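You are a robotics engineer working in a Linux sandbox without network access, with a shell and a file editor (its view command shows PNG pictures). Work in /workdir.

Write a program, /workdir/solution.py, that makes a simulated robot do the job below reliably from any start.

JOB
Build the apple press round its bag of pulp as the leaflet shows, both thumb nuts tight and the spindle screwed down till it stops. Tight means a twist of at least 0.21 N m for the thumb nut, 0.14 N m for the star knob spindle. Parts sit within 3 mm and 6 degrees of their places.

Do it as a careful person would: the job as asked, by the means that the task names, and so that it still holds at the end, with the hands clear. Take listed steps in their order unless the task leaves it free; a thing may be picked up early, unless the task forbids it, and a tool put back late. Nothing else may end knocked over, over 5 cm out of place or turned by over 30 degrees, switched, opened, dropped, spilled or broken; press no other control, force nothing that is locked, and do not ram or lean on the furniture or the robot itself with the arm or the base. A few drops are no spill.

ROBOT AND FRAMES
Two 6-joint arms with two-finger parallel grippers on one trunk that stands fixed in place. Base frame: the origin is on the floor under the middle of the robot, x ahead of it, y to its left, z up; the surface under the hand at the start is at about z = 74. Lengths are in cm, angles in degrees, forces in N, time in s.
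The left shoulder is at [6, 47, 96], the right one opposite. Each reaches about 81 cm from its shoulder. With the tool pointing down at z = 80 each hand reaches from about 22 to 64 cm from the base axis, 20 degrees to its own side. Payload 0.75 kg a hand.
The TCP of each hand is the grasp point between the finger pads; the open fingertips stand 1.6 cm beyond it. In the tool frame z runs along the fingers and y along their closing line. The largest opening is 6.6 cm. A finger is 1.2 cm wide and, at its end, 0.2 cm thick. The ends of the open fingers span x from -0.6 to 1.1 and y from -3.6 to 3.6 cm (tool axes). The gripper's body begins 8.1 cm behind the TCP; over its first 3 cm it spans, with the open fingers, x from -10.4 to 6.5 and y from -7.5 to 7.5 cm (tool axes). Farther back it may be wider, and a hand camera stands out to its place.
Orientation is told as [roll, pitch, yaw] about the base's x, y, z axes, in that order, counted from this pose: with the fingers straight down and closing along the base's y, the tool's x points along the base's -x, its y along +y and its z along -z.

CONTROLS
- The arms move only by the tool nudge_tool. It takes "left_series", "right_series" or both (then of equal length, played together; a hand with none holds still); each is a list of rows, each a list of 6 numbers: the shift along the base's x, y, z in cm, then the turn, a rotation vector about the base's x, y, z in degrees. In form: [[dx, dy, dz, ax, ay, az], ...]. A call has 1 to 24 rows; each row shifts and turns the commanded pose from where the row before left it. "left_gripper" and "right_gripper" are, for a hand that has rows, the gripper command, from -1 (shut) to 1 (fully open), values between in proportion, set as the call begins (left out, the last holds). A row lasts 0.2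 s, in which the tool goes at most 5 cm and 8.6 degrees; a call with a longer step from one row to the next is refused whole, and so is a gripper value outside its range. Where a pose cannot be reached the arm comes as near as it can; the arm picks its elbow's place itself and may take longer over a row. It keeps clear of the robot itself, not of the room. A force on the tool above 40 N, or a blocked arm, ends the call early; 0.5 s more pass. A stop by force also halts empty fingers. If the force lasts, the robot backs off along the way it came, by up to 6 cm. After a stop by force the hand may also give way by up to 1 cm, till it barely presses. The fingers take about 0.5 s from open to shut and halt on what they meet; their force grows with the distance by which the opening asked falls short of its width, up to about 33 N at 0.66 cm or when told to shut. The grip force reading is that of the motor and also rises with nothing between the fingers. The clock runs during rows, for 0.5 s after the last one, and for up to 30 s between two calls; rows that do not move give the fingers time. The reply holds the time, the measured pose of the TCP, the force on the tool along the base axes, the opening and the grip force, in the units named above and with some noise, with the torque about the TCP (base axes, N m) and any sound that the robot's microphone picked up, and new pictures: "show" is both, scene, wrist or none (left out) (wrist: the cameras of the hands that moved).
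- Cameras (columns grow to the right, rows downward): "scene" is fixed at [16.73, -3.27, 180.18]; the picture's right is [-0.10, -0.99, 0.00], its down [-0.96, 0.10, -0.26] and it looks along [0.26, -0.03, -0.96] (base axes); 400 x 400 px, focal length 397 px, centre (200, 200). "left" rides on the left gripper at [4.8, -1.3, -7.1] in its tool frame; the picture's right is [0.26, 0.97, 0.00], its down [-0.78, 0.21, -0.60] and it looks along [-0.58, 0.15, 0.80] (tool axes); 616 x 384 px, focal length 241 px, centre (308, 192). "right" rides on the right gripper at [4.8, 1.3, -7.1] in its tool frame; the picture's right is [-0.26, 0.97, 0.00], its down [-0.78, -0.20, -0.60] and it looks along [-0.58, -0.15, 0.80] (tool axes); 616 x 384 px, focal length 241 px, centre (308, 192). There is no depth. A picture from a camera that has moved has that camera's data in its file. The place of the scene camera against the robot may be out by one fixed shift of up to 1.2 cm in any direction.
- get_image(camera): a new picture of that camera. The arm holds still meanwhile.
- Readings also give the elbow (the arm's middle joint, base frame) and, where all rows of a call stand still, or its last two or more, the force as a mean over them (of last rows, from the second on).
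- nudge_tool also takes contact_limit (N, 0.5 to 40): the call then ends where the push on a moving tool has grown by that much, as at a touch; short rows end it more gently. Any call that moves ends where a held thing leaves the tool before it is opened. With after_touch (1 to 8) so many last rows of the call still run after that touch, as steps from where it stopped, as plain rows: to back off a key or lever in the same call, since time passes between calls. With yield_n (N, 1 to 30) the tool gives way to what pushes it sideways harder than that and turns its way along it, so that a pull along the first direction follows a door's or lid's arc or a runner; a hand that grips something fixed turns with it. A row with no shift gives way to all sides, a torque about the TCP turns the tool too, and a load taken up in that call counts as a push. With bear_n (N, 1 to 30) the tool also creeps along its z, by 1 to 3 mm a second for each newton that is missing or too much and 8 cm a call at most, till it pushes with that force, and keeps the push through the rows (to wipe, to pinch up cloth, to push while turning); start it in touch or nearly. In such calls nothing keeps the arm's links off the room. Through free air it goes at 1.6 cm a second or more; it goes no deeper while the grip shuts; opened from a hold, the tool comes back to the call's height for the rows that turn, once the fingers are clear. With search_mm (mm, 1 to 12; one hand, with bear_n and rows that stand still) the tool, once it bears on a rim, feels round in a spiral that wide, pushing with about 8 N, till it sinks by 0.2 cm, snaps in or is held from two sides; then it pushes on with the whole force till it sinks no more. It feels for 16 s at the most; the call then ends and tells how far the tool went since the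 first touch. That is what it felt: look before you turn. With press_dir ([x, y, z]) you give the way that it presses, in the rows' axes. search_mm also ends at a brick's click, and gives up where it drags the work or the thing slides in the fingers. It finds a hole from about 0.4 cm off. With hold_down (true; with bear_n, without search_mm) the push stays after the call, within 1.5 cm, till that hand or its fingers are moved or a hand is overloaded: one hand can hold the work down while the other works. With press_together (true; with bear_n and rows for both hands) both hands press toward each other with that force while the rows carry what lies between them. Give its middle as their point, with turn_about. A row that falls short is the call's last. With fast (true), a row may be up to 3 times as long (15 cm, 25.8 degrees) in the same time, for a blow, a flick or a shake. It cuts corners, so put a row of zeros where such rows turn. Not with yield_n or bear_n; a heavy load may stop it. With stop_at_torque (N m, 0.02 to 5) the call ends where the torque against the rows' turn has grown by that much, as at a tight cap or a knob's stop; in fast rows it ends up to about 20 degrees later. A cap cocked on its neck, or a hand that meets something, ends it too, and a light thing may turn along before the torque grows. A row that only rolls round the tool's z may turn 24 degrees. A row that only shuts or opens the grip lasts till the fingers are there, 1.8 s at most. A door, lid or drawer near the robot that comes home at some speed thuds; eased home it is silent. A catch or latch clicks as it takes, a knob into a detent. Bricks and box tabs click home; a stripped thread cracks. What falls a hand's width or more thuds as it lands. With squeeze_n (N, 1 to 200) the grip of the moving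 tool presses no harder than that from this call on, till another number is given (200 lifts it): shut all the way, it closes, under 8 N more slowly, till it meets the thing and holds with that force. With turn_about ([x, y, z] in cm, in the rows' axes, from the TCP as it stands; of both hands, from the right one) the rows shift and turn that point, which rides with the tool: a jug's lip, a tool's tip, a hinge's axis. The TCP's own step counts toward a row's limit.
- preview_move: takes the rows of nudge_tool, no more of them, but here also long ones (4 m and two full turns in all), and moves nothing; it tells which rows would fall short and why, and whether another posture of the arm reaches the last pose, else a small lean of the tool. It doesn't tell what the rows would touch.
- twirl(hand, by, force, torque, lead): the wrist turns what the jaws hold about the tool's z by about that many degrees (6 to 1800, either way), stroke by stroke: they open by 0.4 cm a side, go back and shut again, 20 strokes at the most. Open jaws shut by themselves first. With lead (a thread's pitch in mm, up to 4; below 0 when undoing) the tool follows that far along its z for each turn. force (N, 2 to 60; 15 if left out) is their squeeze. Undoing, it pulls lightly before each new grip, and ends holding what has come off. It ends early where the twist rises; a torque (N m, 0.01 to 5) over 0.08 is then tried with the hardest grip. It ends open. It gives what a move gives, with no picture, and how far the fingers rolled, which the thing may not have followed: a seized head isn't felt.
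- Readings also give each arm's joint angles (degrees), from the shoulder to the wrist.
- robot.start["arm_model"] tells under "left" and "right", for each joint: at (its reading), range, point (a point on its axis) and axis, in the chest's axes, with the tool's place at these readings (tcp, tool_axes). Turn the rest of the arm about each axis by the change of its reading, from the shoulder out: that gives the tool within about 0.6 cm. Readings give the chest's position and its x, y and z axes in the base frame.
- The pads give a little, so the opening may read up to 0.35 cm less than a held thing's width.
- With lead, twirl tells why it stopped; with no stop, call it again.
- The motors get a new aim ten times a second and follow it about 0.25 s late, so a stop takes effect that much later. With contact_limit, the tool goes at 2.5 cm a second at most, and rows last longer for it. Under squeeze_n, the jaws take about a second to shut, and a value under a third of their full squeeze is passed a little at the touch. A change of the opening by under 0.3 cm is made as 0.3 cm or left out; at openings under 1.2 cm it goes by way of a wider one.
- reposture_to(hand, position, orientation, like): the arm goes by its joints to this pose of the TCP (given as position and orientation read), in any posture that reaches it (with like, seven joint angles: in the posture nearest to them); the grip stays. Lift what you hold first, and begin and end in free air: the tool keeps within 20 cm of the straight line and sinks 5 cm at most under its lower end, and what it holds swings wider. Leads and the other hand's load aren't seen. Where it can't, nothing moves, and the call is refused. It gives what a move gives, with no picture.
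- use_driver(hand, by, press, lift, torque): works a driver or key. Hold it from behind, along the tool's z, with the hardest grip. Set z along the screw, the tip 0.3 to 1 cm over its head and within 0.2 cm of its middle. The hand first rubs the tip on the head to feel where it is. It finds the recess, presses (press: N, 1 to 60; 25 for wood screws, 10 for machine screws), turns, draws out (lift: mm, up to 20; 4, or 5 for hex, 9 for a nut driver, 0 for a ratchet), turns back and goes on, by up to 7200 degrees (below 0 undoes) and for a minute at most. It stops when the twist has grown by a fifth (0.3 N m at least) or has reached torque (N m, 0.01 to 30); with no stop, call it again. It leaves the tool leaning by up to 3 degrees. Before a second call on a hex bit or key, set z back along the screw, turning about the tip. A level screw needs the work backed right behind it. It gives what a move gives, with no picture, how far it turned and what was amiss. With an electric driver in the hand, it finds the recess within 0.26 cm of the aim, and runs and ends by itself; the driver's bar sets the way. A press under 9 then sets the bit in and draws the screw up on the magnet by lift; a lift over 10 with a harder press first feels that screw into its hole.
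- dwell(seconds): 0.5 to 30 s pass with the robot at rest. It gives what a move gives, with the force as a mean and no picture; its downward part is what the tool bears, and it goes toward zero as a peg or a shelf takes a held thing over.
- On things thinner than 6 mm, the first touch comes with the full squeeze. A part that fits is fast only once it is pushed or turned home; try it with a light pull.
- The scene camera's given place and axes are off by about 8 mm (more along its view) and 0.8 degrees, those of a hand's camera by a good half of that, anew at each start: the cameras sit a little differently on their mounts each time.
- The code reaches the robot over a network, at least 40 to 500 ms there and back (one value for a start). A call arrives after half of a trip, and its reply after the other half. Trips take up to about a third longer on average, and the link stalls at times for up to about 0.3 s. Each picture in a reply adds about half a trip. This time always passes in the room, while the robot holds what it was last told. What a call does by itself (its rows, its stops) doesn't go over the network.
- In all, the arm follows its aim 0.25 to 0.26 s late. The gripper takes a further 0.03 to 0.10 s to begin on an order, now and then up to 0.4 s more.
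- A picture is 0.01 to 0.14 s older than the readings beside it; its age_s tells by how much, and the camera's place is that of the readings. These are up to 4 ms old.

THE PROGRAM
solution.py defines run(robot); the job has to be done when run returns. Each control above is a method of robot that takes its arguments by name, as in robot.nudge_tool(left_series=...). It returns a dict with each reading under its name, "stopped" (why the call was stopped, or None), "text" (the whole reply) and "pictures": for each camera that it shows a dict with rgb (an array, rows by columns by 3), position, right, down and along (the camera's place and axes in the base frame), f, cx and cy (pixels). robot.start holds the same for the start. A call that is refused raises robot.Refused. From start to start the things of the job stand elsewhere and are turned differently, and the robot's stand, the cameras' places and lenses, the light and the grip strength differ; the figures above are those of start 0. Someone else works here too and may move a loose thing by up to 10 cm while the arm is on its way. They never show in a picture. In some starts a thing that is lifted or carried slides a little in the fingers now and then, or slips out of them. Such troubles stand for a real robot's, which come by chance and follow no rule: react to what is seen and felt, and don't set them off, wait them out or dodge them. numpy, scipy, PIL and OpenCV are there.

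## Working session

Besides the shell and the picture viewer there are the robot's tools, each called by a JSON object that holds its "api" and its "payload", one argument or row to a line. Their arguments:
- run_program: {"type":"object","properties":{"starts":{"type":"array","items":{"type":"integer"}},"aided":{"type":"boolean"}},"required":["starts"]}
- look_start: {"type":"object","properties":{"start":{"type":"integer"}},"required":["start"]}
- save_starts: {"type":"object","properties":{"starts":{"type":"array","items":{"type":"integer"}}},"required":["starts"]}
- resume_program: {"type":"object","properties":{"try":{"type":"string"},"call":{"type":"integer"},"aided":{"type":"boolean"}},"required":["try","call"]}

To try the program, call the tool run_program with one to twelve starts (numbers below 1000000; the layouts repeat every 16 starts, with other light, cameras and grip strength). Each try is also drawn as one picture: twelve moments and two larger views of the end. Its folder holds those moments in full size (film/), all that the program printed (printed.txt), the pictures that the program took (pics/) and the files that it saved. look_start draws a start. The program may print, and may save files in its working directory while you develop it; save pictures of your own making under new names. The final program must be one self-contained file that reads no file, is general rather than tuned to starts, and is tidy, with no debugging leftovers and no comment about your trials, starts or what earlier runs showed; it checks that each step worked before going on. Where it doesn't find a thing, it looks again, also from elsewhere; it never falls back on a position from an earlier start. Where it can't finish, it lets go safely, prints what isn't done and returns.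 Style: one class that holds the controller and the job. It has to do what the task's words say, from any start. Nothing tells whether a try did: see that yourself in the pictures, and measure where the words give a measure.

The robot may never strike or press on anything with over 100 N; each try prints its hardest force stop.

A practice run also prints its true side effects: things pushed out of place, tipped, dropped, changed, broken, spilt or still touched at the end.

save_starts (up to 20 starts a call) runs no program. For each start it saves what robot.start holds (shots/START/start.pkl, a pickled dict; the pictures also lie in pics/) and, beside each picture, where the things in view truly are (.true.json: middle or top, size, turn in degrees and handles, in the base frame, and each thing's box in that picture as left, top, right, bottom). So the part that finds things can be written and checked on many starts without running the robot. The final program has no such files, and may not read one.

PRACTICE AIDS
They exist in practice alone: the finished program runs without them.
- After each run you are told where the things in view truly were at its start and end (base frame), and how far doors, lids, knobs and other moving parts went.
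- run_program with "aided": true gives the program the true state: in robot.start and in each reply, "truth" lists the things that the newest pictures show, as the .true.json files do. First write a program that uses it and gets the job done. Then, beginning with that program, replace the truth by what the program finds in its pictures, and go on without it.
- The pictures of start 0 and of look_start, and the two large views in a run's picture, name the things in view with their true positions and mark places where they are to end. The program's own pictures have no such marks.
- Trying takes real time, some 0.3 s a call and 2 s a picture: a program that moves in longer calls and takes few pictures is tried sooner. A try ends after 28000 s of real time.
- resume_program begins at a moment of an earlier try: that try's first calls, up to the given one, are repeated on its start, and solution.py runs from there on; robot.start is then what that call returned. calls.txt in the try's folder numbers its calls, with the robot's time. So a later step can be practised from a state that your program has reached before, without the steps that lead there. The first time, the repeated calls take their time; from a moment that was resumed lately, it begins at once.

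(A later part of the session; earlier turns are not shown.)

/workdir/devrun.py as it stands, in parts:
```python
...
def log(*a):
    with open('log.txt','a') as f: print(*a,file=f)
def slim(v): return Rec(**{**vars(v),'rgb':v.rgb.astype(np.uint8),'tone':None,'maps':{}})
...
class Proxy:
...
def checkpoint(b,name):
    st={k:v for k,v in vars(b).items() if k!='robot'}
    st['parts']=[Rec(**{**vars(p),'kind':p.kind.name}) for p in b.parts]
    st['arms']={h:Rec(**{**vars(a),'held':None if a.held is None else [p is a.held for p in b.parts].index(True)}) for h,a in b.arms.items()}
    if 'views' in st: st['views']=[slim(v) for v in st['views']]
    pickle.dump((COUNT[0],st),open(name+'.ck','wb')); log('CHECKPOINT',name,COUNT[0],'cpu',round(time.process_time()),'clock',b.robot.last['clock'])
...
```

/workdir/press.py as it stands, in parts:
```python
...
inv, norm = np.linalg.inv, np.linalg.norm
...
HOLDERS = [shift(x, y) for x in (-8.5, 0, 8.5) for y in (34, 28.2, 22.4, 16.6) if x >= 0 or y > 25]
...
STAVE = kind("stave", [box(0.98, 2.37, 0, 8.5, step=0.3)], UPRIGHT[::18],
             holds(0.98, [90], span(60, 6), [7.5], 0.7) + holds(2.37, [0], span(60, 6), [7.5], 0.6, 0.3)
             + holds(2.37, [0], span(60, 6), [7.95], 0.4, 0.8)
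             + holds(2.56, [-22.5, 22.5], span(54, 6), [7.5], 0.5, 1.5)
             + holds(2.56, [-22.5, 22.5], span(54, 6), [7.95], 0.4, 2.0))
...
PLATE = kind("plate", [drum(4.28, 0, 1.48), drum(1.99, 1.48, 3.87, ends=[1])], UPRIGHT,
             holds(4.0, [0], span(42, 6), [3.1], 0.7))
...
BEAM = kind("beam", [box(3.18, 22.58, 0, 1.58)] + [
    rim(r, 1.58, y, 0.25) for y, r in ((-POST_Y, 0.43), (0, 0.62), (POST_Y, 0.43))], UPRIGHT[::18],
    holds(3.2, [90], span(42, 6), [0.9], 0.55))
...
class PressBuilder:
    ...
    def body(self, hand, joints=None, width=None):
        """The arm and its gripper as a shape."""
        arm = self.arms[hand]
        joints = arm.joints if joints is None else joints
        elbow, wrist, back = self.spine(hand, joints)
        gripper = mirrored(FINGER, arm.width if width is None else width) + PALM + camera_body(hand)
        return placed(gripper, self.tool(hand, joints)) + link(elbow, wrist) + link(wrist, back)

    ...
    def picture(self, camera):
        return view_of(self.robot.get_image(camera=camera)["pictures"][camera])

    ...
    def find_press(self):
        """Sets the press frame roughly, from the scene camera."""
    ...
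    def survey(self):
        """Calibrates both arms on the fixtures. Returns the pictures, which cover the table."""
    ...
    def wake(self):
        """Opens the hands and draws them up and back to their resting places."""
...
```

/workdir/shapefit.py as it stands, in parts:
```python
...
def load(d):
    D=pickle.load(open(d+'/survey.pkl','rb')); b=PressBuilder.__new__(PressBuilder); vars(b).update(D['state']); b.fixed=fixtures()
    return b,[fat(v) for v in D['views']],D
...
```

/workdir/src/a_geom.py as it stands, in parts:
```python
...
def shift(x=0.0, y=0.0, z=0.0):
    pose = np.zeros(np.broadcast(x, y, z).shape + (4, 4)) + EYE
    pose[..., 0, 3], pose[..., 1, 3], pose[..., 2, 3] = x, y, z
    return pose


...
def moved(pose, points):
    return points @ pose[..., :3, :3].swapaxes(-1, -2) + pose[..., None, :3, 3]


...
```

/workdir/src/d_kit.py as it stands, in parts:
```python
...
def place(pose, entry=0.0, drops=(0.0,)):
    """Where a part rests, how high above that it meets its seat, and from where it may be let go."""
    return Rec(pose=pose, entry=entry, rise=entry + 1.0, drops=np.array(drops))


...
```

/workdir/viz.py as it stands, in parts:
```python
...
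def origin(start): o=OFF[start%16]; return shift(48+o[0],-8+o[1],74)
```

View /workdir/v/m.png

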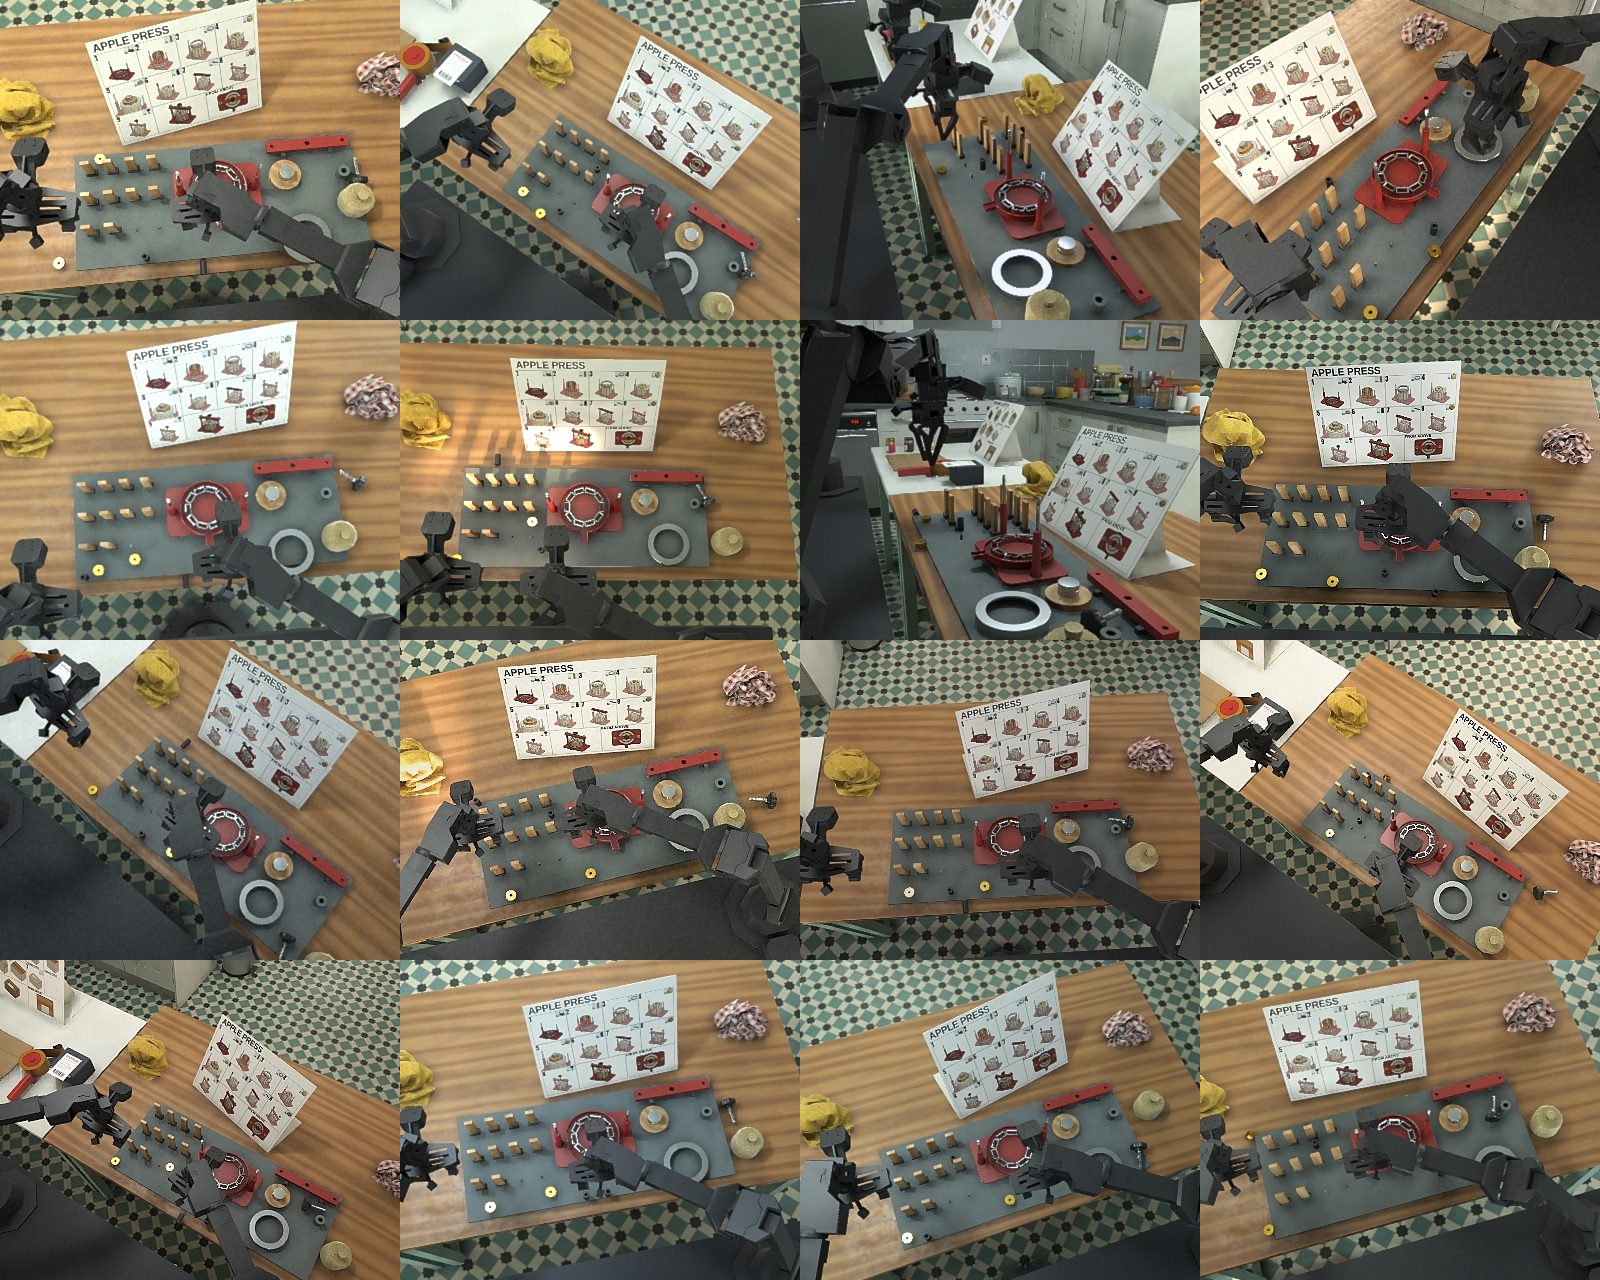

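```bash
cd /workdir && cat > solution.py <<'EOF'
import sys; sys.path.insert(0,'/workdir')
from devrun import *
class P2(Proxy):
    truth={}
    def __getattr__(s,name):
        g=Proxy.__getattr__(s,name)
        def h(**k):
            r=g(**k)
            t=r.get('truth')
            if t:
                for th in (t['things'] if isinstance(t,dict) else t): s.truth[(th['name'],)+tuple(np.round(th['centre'][:2]))]=th
            return r
        return h
@guard
def run(robot):
    R=P2(robot); b=PressBuilder(R); t=time.time(); log('t0',t)
    b.wake(); b.find_press()
    b.parts=[Rec(kind=STAVE,pose=h@shift(z=.85),steady=False,place=place(h@shift(z=.85),1.42)) for h in HOLDERS]
    b.parts+=[Rec(kind=BEAM,pose=shift(10.5,-26,2.1),steady=False,place=None),Rec(kind=PLATE,pose=shift(2.5,-19,.85),steady=False,place=None)]
    scene=b.picture('scene'); scene.robot=b.body('left')+b.body('right'); scene.pose=b.base@scene.pose
    raw=[]; sv=b.survey_views
    def keep(hand,spots):
        v=sv(hand,spots); raw.extend(v); return v
    b.survey_views=keep
    try: b.survey()
    except Exception: log(traceback.format_exc()[-600:])
    del b.survey_views
    b.views=raw; b.scene=slim(scene); b.truth=list(R.truth.values())
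    log({h:len(a.fixes) for h,a in b.arms.items()},len(raw),len(b.truth))
    checkpoint(b,'survey')
EOF
```

```text
(no output)
```

{"api": "run_program", "payload": {
  "starts": [0,1,2,3,4,5,6,7],
  "aided": true
}}

```text
start 0: the program ran to its end; ended at 149 s after 88 calls; force stops 0; side effects: none; picture: runs/032_start0/film.png
truly, at the start (base frame, cm): stave middle [56.5, 26.0, 79.1], turned -90.0 degrees; stave middle [56.5, 20.2, 79.1], turned -90.0 degrees; stave middle [56.5, 14.4, 79.1], turned -90.0 degrees; stave middle [56.5, 8.6, 79.1], turned -90.0 degrees; stave middle [48.0, 26.0, 79.1], turned -90.0 degrees; stave middle [48.0, 20.2, 79.1], turned -90.0 degrees; stave middle [48.0, 14.4, 79.1], turned -90.0 degrees; stave middle [48.0, 8.6, 79.1], turned -90.0 degrees; stave middle [39.5, 26.0, 79.1], turned -90.0 degrees; stave middle [39.5, 20.2, 79.1], turned -90.0 degrees; steel hoop middle [32.5, -29.8, 75.8], turned 12.0 degrees; apple pulp bag middle [41.0, -44.1, 78.9], turned -95.0 degrees; pressing plate middle [50.5, -27.0, 76.8], turned -90.0 degrees; cross beam middle [58.5, -34.0, 76.9], turned -90.0 degrees; black sleeve middle [31.5, 12.4, 76.7], turned 36.0 degrees; black sleeve middle [27.7, -2.3, 74.8], turned -91.0 degrees
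truly, at the end (base frame, cm): stave middle [56.5, 26.0, 79.1], turned -90.0 degrees; stave middle [56.5, 20.2, 79.1], turned -90.0 degrees; stave middle [56.5, 14.4, 79.1], turned -90.0 degrees; stave middle [56.5, 8.6, 79.1], turned -90.0 degrees; stave middle [48.0, 26.0, 79.1], turned -90.0 degrees; stave middle [48.0, 20.2, 79.1], turned -90.0 degrees; stave middle [48.0, 14.4, 79.1], turned -90.0 degrees; stave middle [48.0, 8.6, 79.1], turned -90.0 degrees; stave middle [39.5, 26.0, 79.1], turned -90.0 degrees; stave middle [39.5, 20.2, 79.1], turned -90.0 degrees; steel hoop middle [32.5, -29.8, 75.8], turned 12.0 degrees; apple pulp bag middle [41.0, -44.1, 78.9], turned -95.0 degrees; pressing plate middle [50.5, -27.0, 76.8], turned -90.0 degrees; cross beam middle [58.5, -34.0, 76.9], turned -90.0 degrees; black sleeve middle [31.5, 12.4, 76.7], turned 36.0 degrees; black sleeve middle [27.7, -2.3, 74.8], turned -91.0 degrees

start 1: the program ran to its end; ended at 154 s after 89 calls; force stops 0; side effects: none; picture: runs/032_start1/film.png
truly, at the start (base frame, cm): stave middle [56.5, 36.0, 79.1], turned -90.0 degrees; stave middle [56.5, 30.2, 79.1], turned -90.0 degrees; stave middle [56.5, 24.4, 79.1], turned -90.0 degrees; stave middle [56.5, 18.6, 79.1], turned -90.0 degrees; stave middle [48.0, 36.0, 79.1], turned -90.0 degrees; stave middle [48.0, 30.2, 79.1], turned -90.0 degrees; stave middle [48.0, 24.4, 79.1], turned -90.0 degrees; stave middle [48.0, 18.6, 79.1], turned -90.0 degrees; stave middle [39.5, 36.0, 79.1], turned -90.0 degrees; stave middle [39.5, 30.2, 79.1], turned -90.0 degrees; steel hoop middle [38.5, -19.5, 75.8], turned -90.0 degrees; apple pulp bag middle [36.6, -33.9, 78.9], turned -48.0 degrees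; pressing plate middle [50.5, -17.0, 76.8], turned -90.0 degrees; cross beam middle [58.5, -24.0, 76.9], turned -90.0 degrees; black sleeve middle [34.3, 20.4, 76.7], turned -57.0 degrees; black sleeve middle [52.4, 18.6, 76.7], turned 25.0 degrees
truly, at the end (base frame, cm): stave middle [56.5, 36.0, 79.1], turned -90.0 degrees; stave middle [56.5, 30.2, 79.1], turned -90.0 degrees; stave middle [56.5, 24.4, 79.1], turned -90.0 degrees; stave middle [56.5, 18.6, 79.1], turned -90.0 degrees; stave middle [48.0, 36.0, 79.1], turned -90.0 degrees; stave middle [48.0, 30.2, 79.1], turned -90.0 degrees; stave middle [48.0, 24.4, 79.1], turned -90.0 degrees; stave middle [48.0, 18.6, 79.1], turned -90.0 degrees; stave middle [39.5, 36.0, 79.1], turned -90.0 degrees; stave middle [39.5, 30.2, 79.1], turned -90.0 degrees; steel hoop middle [38.5, -19.5, 75.8], turned -90.0 degrees; apple pulp bag middle [36.6, -33.9, 78.9], turned -48.0 degrees; pressing plate middle [50.5, -17.0, 76.8], turned -90.0 degrees; cross beam middle [58.5, -24.0, 76.9], turned -90.0 degrees; black sleeve middle [34.3, 20.4, 76.7], turned -57.0 degrees; black sleeve middle [52.4, 18.6, 76.7], turned 25.0 degrees

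start 2: the program ran to its end; ended at 171 s after 83 calls; force stops 0; side effects: none; picture: runs/032_start2/film.png
truly, at the start (base frame, cm): stave middle [61.5, 26.0, 79.1], turned -90.0 degrees; stave middle [61.5, 20.2, 79.1], turned -90.0 degrees; stave middle [61.5, 14.4, 79.1], turned -90.0 degrees; stave middle [61.5, 8.6, 79.1], turned -90.0 degrees; stave middle [53.0, 26.0, 79.1], turned -90.0 degrees; stave middle [53.0, 20.2, 79.1], turned -90.0 degrees; stave middle [53.0, 14.4, 79.1], turned -90.0 degrees; stave middle [53.0, 8.6, 79.1], turned -90.0 degrees; stave middle [44.5, 26.0, 79.1], turned -90.0 degrees; stave middle [44.5, 20.2, 79.1], turned -90.0 degrees; steel hoop middle [43.5, -29.5, 75.8], turned -90.0 degrees; apple pulp bag middle [43.5, -41.8, 78.9], turned -90.0 degrees; pressing plate middle [55.5, -27.0, 76.8], turned -90.0 degrees; cross beam middle [63.5, -34.0, 76.9], turned -90.0 degrees; black sleeve middle [66.5, 24.0, 76.7], turned -162.0 degrees; black sleeve middle [48.7, 11.6, 76.7], turned -64.0 degrees
truly, at the end (base frame, cm): stave middle [61.5, 26.0, 79.1], turned -90.0 degrees; stave middle [61.5, 20.2, 79.1], turned -90.0 degrees; stave middle [61.5, 14.4, 79.1], turned -90.0 degrees; stave middle [61.5, 8.6, 79.1], turned -90.0 degrees; stave middle [53.0, 14.4, 79.1], turned -90.0 degrees; stave middle [53.0, 8.6, 79.1], turned -90.0 degrees; steel hoop middle [43.5, -29.5, 75.8], turned -90.0 degrees; apple pulp bag middle [43.5, -41.8, 78.9], turned -90.0 degrees; pressing plate middle [55.5, -27.0, 76.8], turned -90.0 degrees; cross beam middle [63.5, -34.0, 76.9], turned -90.0 degrees; black sleeve middle [66.5, 24.0, 76.7], turned -162.0 degrees; black sleeve middle [48.7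, 11.6, 76.7], turned -64.0 degrees; star knob spindle middle [46.0, -51.5, 76.2], turned -102.0 degrees

start 3: the program ran to its end; ended at 141 s after 88 calls; force stops 0; side effects: none; picture: runs/032_start3/film.png
truly, at the start (base frame, cm): stave middle [56.5, 26.0, 79.1], turned -90.0 degrees; stave middle [56.5, 20.2, 79.1], turned -90.0 degrees; stave middle [56.5, 14.4, 79.1], turned -90.0 degrees; stave middle [56.5, 8.6, 79.1], turned -90.0 degrees; stave middle [48.0, 26.0, 79.1], turned -90.0 degrees; stave middle [48.0, 20.2, 79.1], turned -90.0 degrees; stave middle [48.0, 14.4, 79.1], turned -90.0 degrees; stave middle [48.0, 8.6, 79.1], turned -90.0 degrees; stave middle [39.5, 26.0, 79.1], turned -90.0 degrees; stave middle [39.5, 20.2, 79.1], turned -90.0 degrees; steel hoop middle [38.5, -29.5, 75.8], turned -90.0 degrees; apple pulp bag middle [36.9, -51.9, 78.0], turned 19.0 degrees; pressing plate middle [50.5, -27.0, 76.8], turned -90.0 degrees; cross beam middle [58.5, -34.0, 76.9], turned -90.0 degrees; black sleeve middle [33.3, -0.2, 76.7], turned -68.0 degrees; black sleeve middle [61.5, 4.3, 76.7], turned -130.0 degrees
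truly, at the end (base frame, cm): stave middle [56.5, 26.0, 79.1], turned -90.0 degrees; stave middle [56.5, 20.2, 79.1], turned -90.0 degrees; stave middle [56.5, 14.4, 79.1], turned -90.0 degrees; stave middle [56.5, 8.6, 79.1], turned -90.0 degrees; stave middle [48.0, 26.0, 79.1], turned -90.0 degrees; stave middle [48.0, 20.2, 79.1], turned -90.0 degrees; stave middle [48.0, 14.4, 79.1], turned -90.0 degrees; stave middle [48.0, 8.6, 79.1], turned -90.0 degrees; stave middle [39.5, 26.0, 79.1], turned -90.0 degrees; stave middle [39.5, 20.2, 79.1], turned -90.0 degrees; steel hoop middle [38.5, -29.5, 75.8], turned -90.0 degrees; apple pulp bag middle [36.9, -51.9, 78.0], turned 19.0 degrees; pressing plate middle [50.5, -27.0, 76.8], turned -90.0 degrees; cross beam middle [58.5, -34.0, 76.9], turned -90.0 degrees; black sleeve middle [33.3, -0.2, 76.7], turned -68.0 degrees; black sleeve middle [61.5, 4.3, 76.7], turned -130.0 degrees

start 4: the program ran to its end; ended at 149 s after 88 calls; force stops 0; side effects: none; picture: runs/032_start4/film.png
truly, at the start (base frame, cm): stave middle [61.5, 31.0, 79.1], turned -90.0 degrees; stave middle [61.5, 25.2, 79.1], turned -90.0 degrees; stave middle [61.5, 19.4, 79.1], turned -90.0 degrees; stave middle [61.5, 13.6, 79.1], turned -90.0 degrees; stave middle [53.0, 31.0, 79.1], turned -90.0 degrees; stave middle [53.0, 25.2, 79.1], turned -90.0 degrees; stave middle [53.0, 19.4, 79.1], turned -90.0 degrees; stave middle [53.0, 13.6, 79.1], turned -90.0 degrees; stave middle [44.5, 31.0, 79.1], turned -90.0 degrees; stave middle [44.5, 25.2, 79.1], turned -90.0 degrees; steel hoop middle [38.7, -25.7, 75.8], turned -170.0 degrees; apple pulp bag middle [41.8, -39.4, 78.9], turned 6.0 degrees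; pressing plate middle [55.5, -22.0, 76.8], turned -90.0 degrees; cross beam middle [63.5, -29.0, 76.9], turned -90.0 degrees; black sleeve middle [32.7, 4.8, 74.8], turned 89.0 degrees; black sleeve middle [36.3, 32.9, 76.7], turned -111.0 degrees
truly, at the end (base frame, cm): stave middle [61.5, 31.0, 79.1], turned -90.0 degrees; stave middle [61.5, 25.2, 79.1], turned -90.0 degrees; stave middle [61.5, 19.4, 79.1], turned -90.0 degrees; stave middle [61.5, 13.6, 79.1], turned -90.0 degrees; stave middle [53.0, 31.0, 79.1], turned -90.0 degrees; stave middle [53.0, 25.2, 79.1], turned -90.0 degrees; stave middle [53.0, 19.4, 79.1], turned -90.0 degrees; stave middle [53.0, 13.6, 79.1], turned -90.0 degrees; stave middle [44.5, 31.0, 79.1], turned -90.0 degrees; stave middle [44.5, 25.2, 79.1], turned -90.0 degrees; steel hoop middle [38.7, -25.7, 75.8], turned -170.0 degrees; apple pulp bag middle [41.8, -39.4, 78.9], turned 6.0 degrees; pressing plate middle [55.5, -22.0, 76.8], turned -90.0 degrees; cross beam middle [63.5, -29.0, 76.9], turned -90.0 degrees; black sleeve middle [32.7, 4.8, 74.8], turned 89.0 degrees; black sleeve middle [36.3, 32.9, 76.7], turned -111.0 degrees

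start 5: the program ran to its end; ended at 138 s after 88 calls; force stops 0; side effects: none; picture: runs/032_start5/film.png
truly, at the start (base frame, cm): stave middle [61.5, 26.0, 79.1], turned -90.0 degrees; stave middle [61.5, 20.2, 79.1], turned -90.0 degrees; stave middle [61.5, 14.4, 79.1], turned -90.0 degrees; stave middle [61.5, 8.6, 79.1], turned -90.0 degrees; stave middle [53.0, 26.0, 79.1], turned -90.0 degrees; stave middle [53.0, 20.2, 79.1], turned -90.0 degrees; stave middle [53.0, 14.4, 79.1], turned -90.0 degrees; stave middle [53.0, 8.6, 79.1], turned -90.0 degrees; stave middle [44.5, 26.0, 79.1], turned -90.0 degrees; stave middle [44.5, 20.2, 79.1], turned -90.0 degrees; steel hoop middle [41.9, -34.0, 75.8], turned -177.0 degrees; apple pulp bag middle [42.7, -52.1, 78.0], turned -40.0 degrees; pressing plate middle [55.5, -27.0, 76.8], turned -90.0 degrees; cross beam middle [63.5, -34.0, 76.9], turned -90.0 degrees; black sleeve middle [39.9, 5.1, 76.7], turned 156.0 degrees; black sleeve middle [69.8, 20.5, 74.8], turned 91.0 degrees
truly, at the end (base frame, cm): stave middle [61.5, 26.0, 79.1], turned -90.0 degrees; stave middle [61.5, 20.2, 79.1], turned -90.0 degrees; stave middle [61.5, 14.4, 79.1], turned -90.0 degrees; stave middle [61.5, 8.6, 79.1], turned -90.0 degrees; stave middle [53.0, 26.0, 79.1], turned -90.0 degrees; stave middle [53.0, 20.2, 79.1], turned -90.0 degrees; stave middle [53.0, 14.4, 79.1], turned -90.0 degrees; stave middle [53.0, 8.6, 79.1], turned -90.0 degrees; stave middle [44.5, 26.0, 79.1], turned -90.0 degrees; stave middle [44.5, 20.2, 79.1], turned -90.0 degrees; steel hoop middle [41.9, -34.0, 75.8], turned -177.0 degrees; apple pulp bag middle [42.7, -52.1, 78.0], turned -40.0 degrees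; pressing plate middle [55.5, -27.0, 76.8], turned -90.0 degrees; cross beam middle [63.5, -34.0, 76.9], turned -90.0 degrees; black sleeve middle [39.9, 5.1, 76.7], turned 156.0 degrees; black sleeve middle [69.8, 20.5, 74.8], turned 91.0 degrees

start 6: the program ran to its end; ended at 181 s after 89 calls; force stops 0; side effects: none; picture: runs/032_start6/film.png
truly, at the start (base frame, cm): stave middle [56.5, 36.0, 79.1], turned -90.0 degrees; stave middle [56.5, 30.2, 79.1], turned -90.0 degrees; stave middle [56.5, 24.4, 79.1], turned -90.0 degrees; stave middle [56.5, 18.6, 79.1], turned -90.0 degrees; stave middle [48.0, 36.0, 79.1], turned -90.0 degrees; stave middle [48.0, 30.2, 79.1], turned -90.0 degrees; stave middle [48.0, 24.4, 79.1], turned -90.0 degrees; stave middle [48.0, 18.6, 79.1], turned -90.0 degrees; stave middle [39.5, 36.0, 79.1], turned -90.0 degrees; stave middle [39.5, 30.2, 79.1], turned -90.0 degrees; steel hoop middle [38.5, -19.5, 75.8], turned -90.0 degrees; apple pulp bag middle [40.9, -36.0, 78.9], turned 94.0 degrees; pressing plate middle [50.5, -17.0, 76.8], turned -90.0 degrees; cross beam middle [58.5, -24.0, 76.9], turned -90.0 degrees; black sleeve middle [31.6, 43.5, 74.8], turned 180.0 degrees; black sleeve middle [40.6, 24.6, 76.7], turned -165.0 degrees
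truly, at the end (base frame, cm): stave middle [56.5, 36.0, 79.1], turned -90.0 degrees; stave middle [56.5, 30.2, 79.1], turned -90.0 degrees; stave middle [56.5, 24.4, 79.1], turned -90.0 degrees; stave middle [56.5, 18.6, 79.1], turned -90.0 degrees; stave middle [48.0, 36.0, 79.1], turned -90.0 degrees; stave middle [48.0, 30.2, 79.1], turned -90.0 degrees; stave middle [48.0, 24.4, 79.1], turned -90.0 degrees; stave middle [48.0, 18.6, 79.1], turned -90.0 degrees; stave middle [39.5, 36.0, 79.1], turned -90.0 degrees; stave middle [39.5, 30.2, 79.1], turned -90.0 degrees; steel hoop middle [38.5, -19.5, 75.8], turned -90.0 degrees; apple pulp bag middle [40.9, -36.0, 78.9], turned 94.0 degrees; pressing plate middle [50.5, -17.0, 76.8], turned -90.0 degrees; cross beam middle [58.5, -24.0, 76.9], turned -90.0 degrees; black sleeve middle [31.6, 43.5, 74.8], turned 180.0 degrees; black sleeve middle [40.6, 24.6, 76.7], turned -165.0 degrees

start 7: the program ran to its end; ended at 143 s after 89 calls; force stops 0; side effects: none; picture: runs/032_start7/film.png
truly, at the start (base frame, cm): stave middle [56.5, 26.0, 79.1], turned -90.0 degrees; stave middle [56.5, 20.2, 79.1], turned -90.0 degrees; stave middle [56.5, 14.4, 79.1], turned -90.0 degrees; stave middle [56.5, 8.6, 79.1], turned -90.0 degrees; stave middle [48.0, 26.0, 79.1], turned -90.0 degrees; stave middle [48.0, 20.2, 79.1], turned -90.0 degrees; stave middle [48.0, 14.4, 79.1], turned -90.0 degrees; stave middle [48.0, 8.6, 79.1], turned -90.0 degrees; stave middle [39.5, 26.0, 79.1], turned -90.0 degrees; stave middle [39.5, 20.2, 79.1], turned -90.0 degrees; steel hoop middle [38.5, -29.5, 75.8], turned -90.0 degrees; apple pulp bag middle [37.6, -44.3, 78.9], turned -105.0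 degrees; pressing plate middle [50.5, -27.0, 76.8], turned -90.0 degrees; cross beam middle [58.5, -34.0, 76.9], turned -90.0 degrees; black sleeve middle [34.0, -4.1, 76.7], turned 98.0 degrees; black sleeve middle [29.0, -17.9, 75.8], turned -171.0 degrees
truly, at the end (base frame, cm): stave middle [56.5, 26.0, 79.1], turned -90.0 degrees; stave middle [56.5, 20.2, 79.1], turned -90.0 degrees; stave middle [56.5, 14.4, 79.1], turned -90.0 degrees; stave middle [56.5, 8.6, 79.1], turned -90.0 degrees; stave middle [48.0, 26.0, 79.1], turned -90.0 degrees; stave middle [48.0, 20.2, 79.1], turned -90.0 degrees; stave middle [48.0, 14.4, 79.1], turned -90.0 degrees; stave middle [48.0, 8.6, 79.1], turned -90.0 degrees; stave middle [39.5, 26.0, 79.1], turned -90.0 degrees; stave middle [39.5, 20.2, 79.1], turned -90.0 degrees; steel hoop middle [38.5, -29.5, 75.8], turned -90.0 degrees; apple pulp bag middle [37.6, -44.3, 78.9], turned -105.0 degrees; pressing plate middle [50.5, -27.0, 76.8], turned -90.0 degrees; cross beam middle [58.5, -34.0, 76.9], turned -90.0 degrees; black sleeve middle [34.0, -4.1, 76.7], turned 98.0 degrees; black sleeve middle [29.0, -17.9, 75.8], turned -171.0 degrees
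```

```bash
cd /workdir; for k in 0 1 2 3 4 5 6 7; do echo "== $k"; cat runs/032_start$k/log.txt | cut -c1-200; done; python -c "
from devrun import *
for k in range(8):
    n,st=pickle.load(open('runs/032_start%d/survey.ck'%k,'rb'))
    O=inv(origin(k))
    print(k,[(t['name'][:12],moved(O,np.array([t['centre']]))[0].round(1).tolist(),t['yaw'],t.get('tilt')) for t in st['truth'] if t['name'] not in('stave','cross beam','pressing plate','steel hoop','black sleeve')])
"
```

```text
== 0
t0 1798252922.1565177
{'left': 11, 'right': 7} 24 16
CHECKPOINT survey 88 cpu 12 clock 148.6
END calls 88 wall 65 cpu 12
== 1
t0 1798252932.9389548
{'left': 9, 'right': 8} 24 16
CHECKPOINT survey 89 cpu 16 clock 154.3
END calls 89 wall 69 cpu 16
== 2
t0 1798252932.9588025
{'left': 9, 'right': 7} 23 25
CHECKPOINT survey 83 cpu 11 clock 170.4
END calls 83 wall 64 cpu 11
== 3
t0 1798252933.7028925
{'left': 10, 'right': 7} 24 16
CHECKPOINT survey 88 cpu 14 clock 140.5
END calls 88 wall 64 cpu 14
== 4
t0 1798252922.3477006
{'left': 11, 'right': 8} 24 16
CHECKPOINT survey 88 cpu 12 clock 149.1
END calls 88 wall 68 cpu 12
== 5
t0 1798252933.9348626
{'left': 9, 'right': 8} 24 16
CHECKPOINT survey 88 cpu 9 clock 138.1
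END calls 88 wall 59 cpu 9
== 6
t0 1798252922.2639692
{'left': 10, 'right': 7} 24 16
CHECKPOINT survey 89 cpu 11 clock 180.9
END calls 89 wall 71 cpu 11
== 7
t0 1798252922.3532047
{'left': 11, 'right': 8} 24 16
CHECKPOINT survey 89 cpu 12 clock 142.6
END calls 89 wall 67 cpu 12
0 [('apple pulp b', [-7.0, -36.1, 4.9], -95.0, 0)]
1 [('apple pulp b', [-11.4, -35.9, 4.9], -48.0, 0)]Traceback (most recent call last):
  File "<string>", line 6, in <module>
    print(k,[(t['name'][:12],moved(O,np.array([t['centre']]))[0].round(1).tolist(),t['yaw'],t.get('tilt')) for t in st['truth'] if t['name'] not in('stave','cross beam','pressing plate','steel hoop','black sleeve')])
                                                                                   ~^^^^^^^
KeyError: 'yaw'
```

{"api": "run_program", "payload": {
  "starts": [8,9,10,11,12,13,14,15],
  "aided": true
}}

```text
start 8: the program ran to its end; ended at 147 s after 87 calls; force stops 0; side effects: none; picture: runs/033_start8/film.png
truly, at the start (base frame, cm): stave middle [56.5, 26.0, 79.1], turned -90.0 degrees; stave middle [56.5, 20.2, 79.1], turned -90.0 degrees; stave middle [56.5, 14.4, 79.1], turned -90.0 degrees; stave middle [56.5, 8.6, 79.1], turned -90.0 degrees; stave middle [48.0, 26.0, 79.1], turned -90.0 degrees; stave middle [48.0, 20.2, 79.1], turned -90.0 degrees; stave middle [48.0, 14.4, 79.1], turned -90.0 degrees; stave middle [48.0, 8.6, 79.1], turned -90.0 degrees; stave middle [39.5, 26.0, 79.1], turned -90.0 degrees; stave middle [39.5, 20.2, 79.1], turned -90.0 degrees; steel hoop middle [38.5, -29.5, 75.8], turned -90.0 degrees; apple pulp bag middle [34.3, -52.9, 78.0], turned -56.0 degrees; pressing plate middle [50.5, -27.0, 76.8], turned -90.0 degrees; cross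 beam middle [58.5, -34.0, 76.9], turned -90.0 degrees; black sleeve middle [64.9, 21.9, 74.8], turned 90.0 degrees; black sleeve middle [31.4, 10.8, 76.7], turned 19.0 degrees
truly, at the end (base frame, cm): stave middle [56.5, 26.0, 79.1], turned -90.0 degrees; stave middle [56.5, 20.2, 79.1], turned -90.0 degrees; stave middle [56.5, 14.4, 79.1], turned -90.0 degrees; stave middle [56.5, 8.6, 79.1], turned -90.0 degrees; stave middle [48.0, 26.0, 79.1], turned -90.0 degrees; stave middle [48.0, 20.2, 79.1], turned -90.0 degrees; stave middle [48.0, 14.4, 79.1], turned -90.0 degrees; stave middle [48.0, 8.6, 79.1], turned -90.0 degrees; stave middle [39.5, 26.0, 79.1], turned -90.0 degrees; stave middle [39.5, 20.2, 79.1], turned -90.0 degrees; steel hoop middle [38.5, -29.5, 75.8], turned -90.0 degrees; apple pulp bag middle [34.3, -52.9, 78.0], turned -56.0 degrees; pressing plate middle [50.5, -27.0, 76.8], turned -90.0 degrees; cross beam middle [58.5, -34.0, 76.9], turned -90.0 degrees; black sleeve middle [64.9, 21.9, 74.8], turned 90.0 degrees; black sleeve middle [31.4, 10.8, 76.7], turned 19.0 degrees

start 9: the program ran to its end; ended at 161 s after 86 calls; force stops 0; side effects: none; picture: runs/033_start9/film.png
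truly, at the start (base frame, cm): stave middle [51.5, 21.0, 79.1], turned -90.0 degrees; stave middle [51.5, 15.2, 79.1], turned -90.0 degrees; stave middle [51.5, 9.4, 79.1], turned -90.0 degrees; stave middle [51.5, 3.6, 79.1], turned -90.0 degrees; stave middle [43.0, 21.0, 79.1], turned -90.0 degrees; stave middle [43.0, 15.2, 79.1], turned -90.0 degrees; stave middle [43.0, 9.4, 79.1], turned -90.0 degrees; stave middle [43.0, 3.6, 79.1], turned -90.0 degrees; stave middle [34.5, 21.0, 79.1], turned -90.0 degrees; stave middle [34.5, 15.2, 79.1], turned -90.0 degrees; steel hoop middle [33.5, -34.5, 75.8], turned -90.0 degrees; apple pulp bag middle [33.5, -46.8, 78.9], turned -90.0 degrees; pressing plate middle [45.5, -32.0, 76.8], turned -90.0 degrees; cross beam middle [53.5, -39.0, 76.9], turned -90.0 degrees; black sleeve middle [47.6, 2.9, 76.7], turned -159.0 degrees; black sleeve middle [56.7, 23.4, 76.7], turned -98.0 degrees
truly, at the end (base frame, cm): stave middle [51.5, 21.0, 79.1], turned -90.0 degrees; stave middle [51.5, 15.2, 79.1], turned -90.0 degrees; stave middle [51.5, 9.4, 79.1], turned -90.0 degrees; stave middle [51.5, 3.6, 79.1], turned -90.0 degrees; stave middle [43.0, 21.0, 79.1], turned -90.0 degrees; stave middle [43.0, 15.2, 79.1], turned -90.0 degrees; stave middle [43.0, 9.4, 79.1], turned -90.0 degrees; stave middle [43.0, 3.6, 79.1], turned -90.0 degrees; stave middle [34.5, 21.0, 79.1], turned -90.0 degrees; stave middle [34.5, 15.2, 79.1], turned -90.0 degrees; steel hoop middle [33.5, -34.5, 75.8], turned -90.0 degrees; apple pulp bag middle [33.5, -46.8, 78.9], turned -90.0 degrees; pressing plate middle [45.5, -32.0, 76.8], turned -90.0 degrees; cross beam middle [53.5, -39.0, 76.9], turned -90.0 degrees; black sleeve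 middle [47.6, 2.9, 76.7], turned -159.0 degrees; black sleeve middle [56.7, 23.4, 76.7], turned -98.0 degrees

start 10: the program ran to its end; ended at 166 s after 89 calls; force stops 0; side effects: none; picture: runs/033_start10/film.png
truly, at the start (base frame, cm): stave middle [61.5, 31.0, 79.1], turned -90.0 degrees; stave middle [61.5, 25.2, 79.1], turned -90.0 degrees; stave middle [61.5, 19.4, 79.1], turned -90.0 degrees; stave middle [61.5, 13.6, 79.1], turned -90.0 degrees; stave middle [53.0, 31.0, 79.1], turned -90.0 degrees; stave middle [53.0, 25.2, 79.1], turned -90.0 degrees; stave middle [53.0, 19.4, 79.1], turned -90.0 degrees; stave middle [53.0, 13.6, 79.1], turned -90.0 degrees; stave middle [44.5, 31.0, 79.1], turned -90.0 degrees; stave middle [44.5, 25.2, 79.1], turned -90.0 degrees; steel hoop middle [43.5, -24.5, 75.8], turned -90.0 degrees; apple pulp bag middle [44.6, -44.0, 78.6], turned 151.0 degrees; pressing plate middle [55.5, -22.0, 76.8], turned -90.0 degrees; cross beam middle [63.5, -29.0, 76.9], turned -90.0 degrees; black sleeve middle [37.6, 16.4, 76.7], turned 89.0 degrees; black sleeve middle [32.9, 12.1, 74.8], turned -86.0 degrees
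truly, at the end (base frame, cm): stave middle [61.5, 31.0, 79.1], turned -90.0 degrees; stave middle [61.5, 25.2, 79.1], turned -90.0 degrees; stave middle [61.5, 19.4, 79.1], turned -90.0 degrees; stave middle [61.5, 13.6, 79.1], turned -90.0 degrees; stave middle [53.0, 31.0, 79.1], turned -90.0 degrees; stave middle [53.0, 25.2, 79.1], turned -90.0 degrees; stave middle [53.0, 19.4, 79.1], turned -90.0 degrees; stave middle [53.0, 13.6, 79.1], turned -90.0 degrees; stave middle [44.5, 31.0, 79.1], turned -90.0 degrees; stave middle [44.5, 25.2, 79.1], turned -90.0 degrees; steel hoop middle [43.5, -24.5, 75.8], turned -90.0 degrees; apple pulp bag middle [44.6, -44.0, 78.6], turned 151.0 degrees; pressing plate middle [55.5, -22.0, 76.8], turned -90.0 degrees; cross beam middle [63.5, -29.0, 76.9], turned -90.0 degrees; black sleeve middle [37.6, 16.4, 76.7], turned 89.0 degrees; black sleeve middle [32.9, 12.1, 74.8], turned -86.0 degrees

start 11: the program ran to its end; ended at 148 s after 90 calls; force stops 0; side effects: none; picture: runs/033_start11/film.png
truly, at the start (base frame, cm): stave middle [61.5, 31.0, 79.1], turned -90.0 degrees; stave middle [61.5, 25.2, 79.1], turned -90.0 degrees; stave middle [61.5, 19.4, 79.1], turned -90.0 degrees; stave middle [61.5, 13.6, 79.1], turned -90.0 degrees; stave middle [53.0, 31.0, 79.1], turned -90.0 degrees; stave middle [53.0, 25.2, 79.1], turned -90.0 degrees; stave middle [53.0, 19.4, 79.1], turned -90.0 degrees; stave middle [53.0, 13.6, 79.1], turned -90.0 degrees; stave middle [44.5, 31.0, 79.1], turned -90.0 degrees; stave middle [44.5, 25.2, 79.1], turned -90.0 degrees; steel hoop middle [43.5, -24.5, 75.8], turned -90.0 degrees; apple pulp bag middle [39.5, -40.8, 78.9], turned -81.0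 degrees; pressing plate middle [55.5, -22.0, 76.8], turned -90.0 degrees; cross beam middle [63.5, -29.0, 76.9], turned -90.0 degrees; black sleeve middle [47.9, 18.5, 76.7], turned 150.0 degrees; thumb nut middle [38.0, 24.3, 75.7], turned 117.0 degrees
truly, at the end (base frame, cm): stave middle [61.5, 31.0, 79.1], turned -90.0 degrees; stave middle [61.5, 25.2, 79.1], turned -90.0 degrees; stave middle [61.5, 19.4, 79.1], turned -90.0 degrees; stave middle [61.5, 13.6, 79.1], turned -90.0 degrees; stave middle [53.0, 31.0, 79.1], turned -90.0 degrees; stave middle [53.0, 25.2, 79.1], turned -90.0 degrees; stave middle [53.0, 19.4, 79.1], turned -90.0 degrees; stave middle [53.0, 13.6, 79.1], turned -90.0 degrees; stave middle [44.5, 31.0, 79.1], turned -90.0 degrees; stave middle [44.5, 25.2, 79.1], turned -90.0 degrees; steel hoop middle [43.5, -24.5, 75.8], turned -90.0 degrees; apple pulp bag middle [39.5, -40.8, 78.9], turned -81.0 degrees; pressing plate middle [55.5, -22.0, 76.8], turned -90.0 degrees; cross beam middle [63.5, -29.0, 76.9], turned -90.0 degrees; black sleeve middle [47.9, 18.5, 76.7], turned 150.0 degrees; thumb nut middle [38.0, 24.3, 75.7], turned 117.0 degrees

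start 12: the program ran to its end; ended at 146 s after 85 calls; force stops 0; side effects: none; picture: runs/033_start12/film.png
truly, at the start (base frame, cm): stave middle [61.5, 26.0, 79.1], turned -90.0 degrees; stave middle [61.5, 20.2, 79.1], turned -90.0 degrees; stave middle [61.5, 14.4, 79.1], turned -90.0 degrees; stave middle [61.5, 8.6, 79.1], turned -90.0 degrees; stave middle [53.0, 26.0, 79.1], turned -90.0 degrees; stave middle [53.0, 20.2, 79.1], turned -90.0 degrees; stave middle [53.0, 14.4, 79.1], turned -90.0 degrees; stave middle [53.0, 8.6, 79.1], turned -90.0 degrees; stave middle [44.5, 26.0, 79.1], turned -90.0 degrees; stave middle [44.5, 20.2, 79.1], turned -90.0 degrees; steel hoop middle [43.5, -29.5, 75.8], turned -90.0 degrees; apple pulp bag middle [46.6, -51.3, 78.1], turned -17.0 degrees; pressing plate middle [55.5, -27.0, 76.8], turned -90.0 degrees; cross beam middle [63.5, -34.0, 76.9], turned -90.0 degrees; black sleeve middle [31.8, -2.3, 74.8], turned 94.0 degrees; black sleeve middle [35.3, -10.7, 76.7], turned -119.0 degrees
truly, at the end (base frame, cm): stave middle [61.5, 26.0, 79.1], turned -90.0 degrees; stave middle [61.5, 20.2, 79.1], turned -90.0 degrees; stave middle [61.5, 14.4, 79.1], turned -90.0 degrees; stave middle [61.5, 8.6, 79.1], turned -90.0 degrees; stave middle [53.0, 26.0, 79.1], turned -90.0 degrees; stave middle [53.0, 20.2, 79.1], turned -90.0 degrees; stave middle [53.0, 14.4, 79.1], turned -90.0 degrees; stave middle [53.0, 8.6, 79.1], turned -90.0 degrees; stave middle [44.5, 26.0, 79.1], turned -90.0 degrees; stave middle [44.5, 20.2, 79.1], turned -90.0 degrees; steel hoop middle [43.5, -29.5, 75.8], turned -90.0 degrees; apple pulp bag middle [46.6, -51.3, 78.1], turned -17.0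 degrees; pressing plate middle [55.5, -27.0, 76.8], turned -90.0 degrees; cross beam middle [63.5, -34.0, 76.9], turned -90.0 degrees; black sleeve middle [31.8, -2.3, 74.8], turned 94.0 degrees; black sleeve middle [35.3, -10.7, 76.7], turned -119.0 degrees

start 13: the program ran to its end; ended at 148 s after 86 calls; force stops 0; side effects: none; picture: runs/033_start13/film.png
truly, at the start (base frame, cm): stave middle [61.5, 26.0, 79.1], turned -90.0 degrees; stave middle [61.5, 20.2, 79.1], turned -90.0 degrees; stave middle [61.5, 14.4, 79.1], turned -90.0 degrees; stave middle [61.5, 8.6, 79.1], turned -90.0 degrees; stave middle [53.0, 26.0, 79.1], turned -90.0 degrees; stave middle [53.0, 20.2, 79.1], turned -90.0 degrees; stave middle [53.0, 14.4, 79.1], turned -90.0 degrees; stave middle [53.0, 8.6, 79.1], turned -90.0 degrees; stave middle [44.5, 26.0, 79.1], turned -90.0 degrees; stave middle [44.5, 20.2, 79.1], turned -90.0 degrees; steel hoop middle [40.5, -33.1, 75.8], turned 76.0 degrees; apple pulp bag middle [43.1, -51.9, 78.0], turned 13.0 degrees; pressing plate middle [55.5, -27.0, 76.8], turned -90.0 degrees; cross beam middle [63.5, -34.0, 76.9], turned -90.0 degrees; black sleeve middle [35.9, -9.3, 76.7], turned 12.0 degrees; black sleeve middle [36.2, -3.1, 76.7], turned -68.0 degrees
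truly, at the end (base frame, cm): stave middle [61.5, 26.0, 79.1], turned -90.0 degrees; stave middle [61.5, 20.2, 79.1], turned -90.0 degrees; stave middle [61.5, 14.4, 79.1], turned -90.0 degrees; stave middle [61.5, 8.6, 79.1], turned -90.0 degrees; stave middle [53.0, 26.0, 79.1], turned -90.0 degrees; stave middle [53.0, 20.2, 79.1], turned -90.0 degrees; stave middle [53.0, 14.4, 79.1], turned -90.0 degrees; stave middle [53.0, 8.6, 79.1], turned -90.0 degrees; stave middle [44.5, 26.0, 79.1], turned -90.0 degrees; stave middle [44.5, 20.2, 79.1], turned -90.0 degrees; steel hoop middle [40.5, -33.1, 75.8], turned 76.0 degrees; apple pulp bag middle [43.1, -51.9, 78.0], turned 13.0 degrees; pressing plate middle [55.5, -27.0, 76.8], turned -90.0 degrees; cross beam middle [63.5, -34.0, 76.9], turned -90.0 degrees; black sleeve middle [35.9, -9.3, 76.7], turned 12.0 degrees; black sleeve middle [36.2, -3.1, 76.7], turned -68.0 degrees

start 14: the program ran to its end; ended at 162 s after 88 calls; force stops 0; side effects: none; picture: runs/033_start14/film.png
truly, at the start (base frame, cm): stave middle [61.5, 31.0, 79.1], turned -90.0 degrees; stave middle [61.5, 25.2, 79.1], turned -90.0 degrees; stave middle [61.5, 19.4, 79.1], turned -90.0 degrees; stave middle [61.5, 13.6, 79.1], turned -90.0 degrees; stave middle [53.0, 31.0, 79.1], turned -90.0 degrees; stave middle [53.0, 25.2, 79.1], turned -90.0 degrees; stave middle [53.0, 19.4, 79.1], turned -90.0 degrees; stave middle [53.0, 13.6, 79.1], turned -90.0 degrees; stave middle [44.5, 31.0, 79.1], turned -90.0 degrees; stave middle [44.5, 25.2, 79.1], turned -90.0 degrees; steel hoop middle [39.3, -26.9, 75.8], turned -69.0 degrees; apple pulp bag middle [53.4, -49.5, 78.0], turned 62.0 degrees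; pressing plate middle [55.5, -22.0, 76.8], turned -90.0 degrees; cross beam middle [63.5, -29.0, 76.9], turned -90.0 degrees; black sleeve middle [56.1, 14.6, 76.7], turned -44.0 degrees; black sleeve middle [36.1, 28.2, 76.7], turned 2.0 degrees
truly, at the end (base frame, cm): stave middle [61.5, 31.0, 79.1], turned -90.0 degrees; stave middle [61.5, 25.2, 79.1], turned -90.0 degrees; stave middle [61.5, 19.4, 79.1], turned -90.0 degrees; stave middle [61.5, 13.6, 79.1], turned -90.0 degrees; stave middle [53.0, 31.0, 79.1], turned -90.0 degrees; stave middle [53.0, 25.2, 79.1], turned -90.0 degrees; stave middle [53.0, 19.4, 79.1], turned -90.0 degrees; stave middle [53.0, 13.6, 79.1], turned -90.0 degrees; stave middle [44.5, 31.0, 79.1], turned -90.0 degrees; stave middle [44.5, 25.2, 79.1], turned -90.0 degrees; steel hoop middle [39.3, -26.9, 75.8], turned -69.0 degrees; apple pulp bag middle [53.4, -49.5, 78.0], turned 62.0 degrees; pressing plate middle [55.5, -22.0, 76.8], turned -90.0 degrees; cross beam middle [63.5, -29.0, 76.9], turned -90.0 degrees; black sleeve middle [56.1, 14.6, 76.7], turned -44.0 degrees; black sleeve middle [36.1, 28.2, 76.7], turned 2.0 degrees

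start 15: the program ran to its end; ended at 138 s after 86 calls; force stops 0; side effects: none; picture: runs/033_start15/film.png
truly, at the start (base frame, cm): stave middle [56.5, 26.0, 79.1], turned -90.0 degrees; stave middle [56.5, 20.2, 79.1], turned -90.0 degrees; stave middle [56.5, 14.4, 79.1], turned -90.0 degrees; stave middle [56.5, 8.6, 79.1], turned -90.0 degrees; stave middle [48.0, 26.0, 79.1], turned -90.0 degrees; stave middle [48.0, 20.2, 79.1], turned -90.0 degrees; stave middle [48.0, 14.4, 79.1], turned -90.0 degrees; stave middle [48.0, 8.6, 79.1], turned -90.0 degrees; stave middle [39.5, 26.0, 79.1], turned -90.0 degrees; stave middle [39.5, 20.2, 79.1], turned -90.0 degrees; steel hoop middle [32.6, -34.0, 75.8], turned 118.0 degrees; apple pulp bag middle [41.7, -52.4, 78.0], turned -157.0 degrees; pressing plate middle [50.5, -27.0, 76.8], turned -90.0 degrees; cross beam middle [58.5, -34.0, 76.9], turned -90.0 degrees; black sleeve middle [53.4, 14.0, 76.7], turned -106.0 degrees; black sleeve middle [35.3, -18.4, 76.7], turned 85.0 degrees
truly, at the end (base frame, cm): stave middle [56.5, 26.0, 79.1], turned -90.0 degrees; stave middle [56.5, 20.2, 79.1], turned -90.0 degrees; stave middle [56.5, 14.4, 79.1], turned -90.0 degrees; stave middle [56.5, 8.6, 79.1], turned -90.0 degrees; stave middle [48.0, 26.0, 79.1], turned -90.0 degrees; stave middle [48.0, 20.2, 79.1], turned -90.0 degrees; stave middle [48.0, 14.4, 79.1], turned -90.0 degrees; stave middle [48.0, 8.6, 79.1], turned -90.0 degrees; stave middle [39.5, 26.0, 79.1], turned -90.0 degrees; stave middle [39.5, 20.2, 79.1], turned -90.0 degrees; steel hoop middle [32.6, -34.0, 75.8], turned 118.0 degrees; apple pulp bag middle [41.7, -52.4, 78.0], turned -157.0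 degrees; pressing plate middle [50.5, -27.0, 76.8], turned -90.0 degrees; cross beam middle [58.5, -34.0, 76.9], turned -90.0 degrees; black sleeve middle [53.4, 14.0, 76.7], turned -106.0 degrees; black sleeve middle [35.3, -18.4, 76.7], turned 85.0 degrees
```

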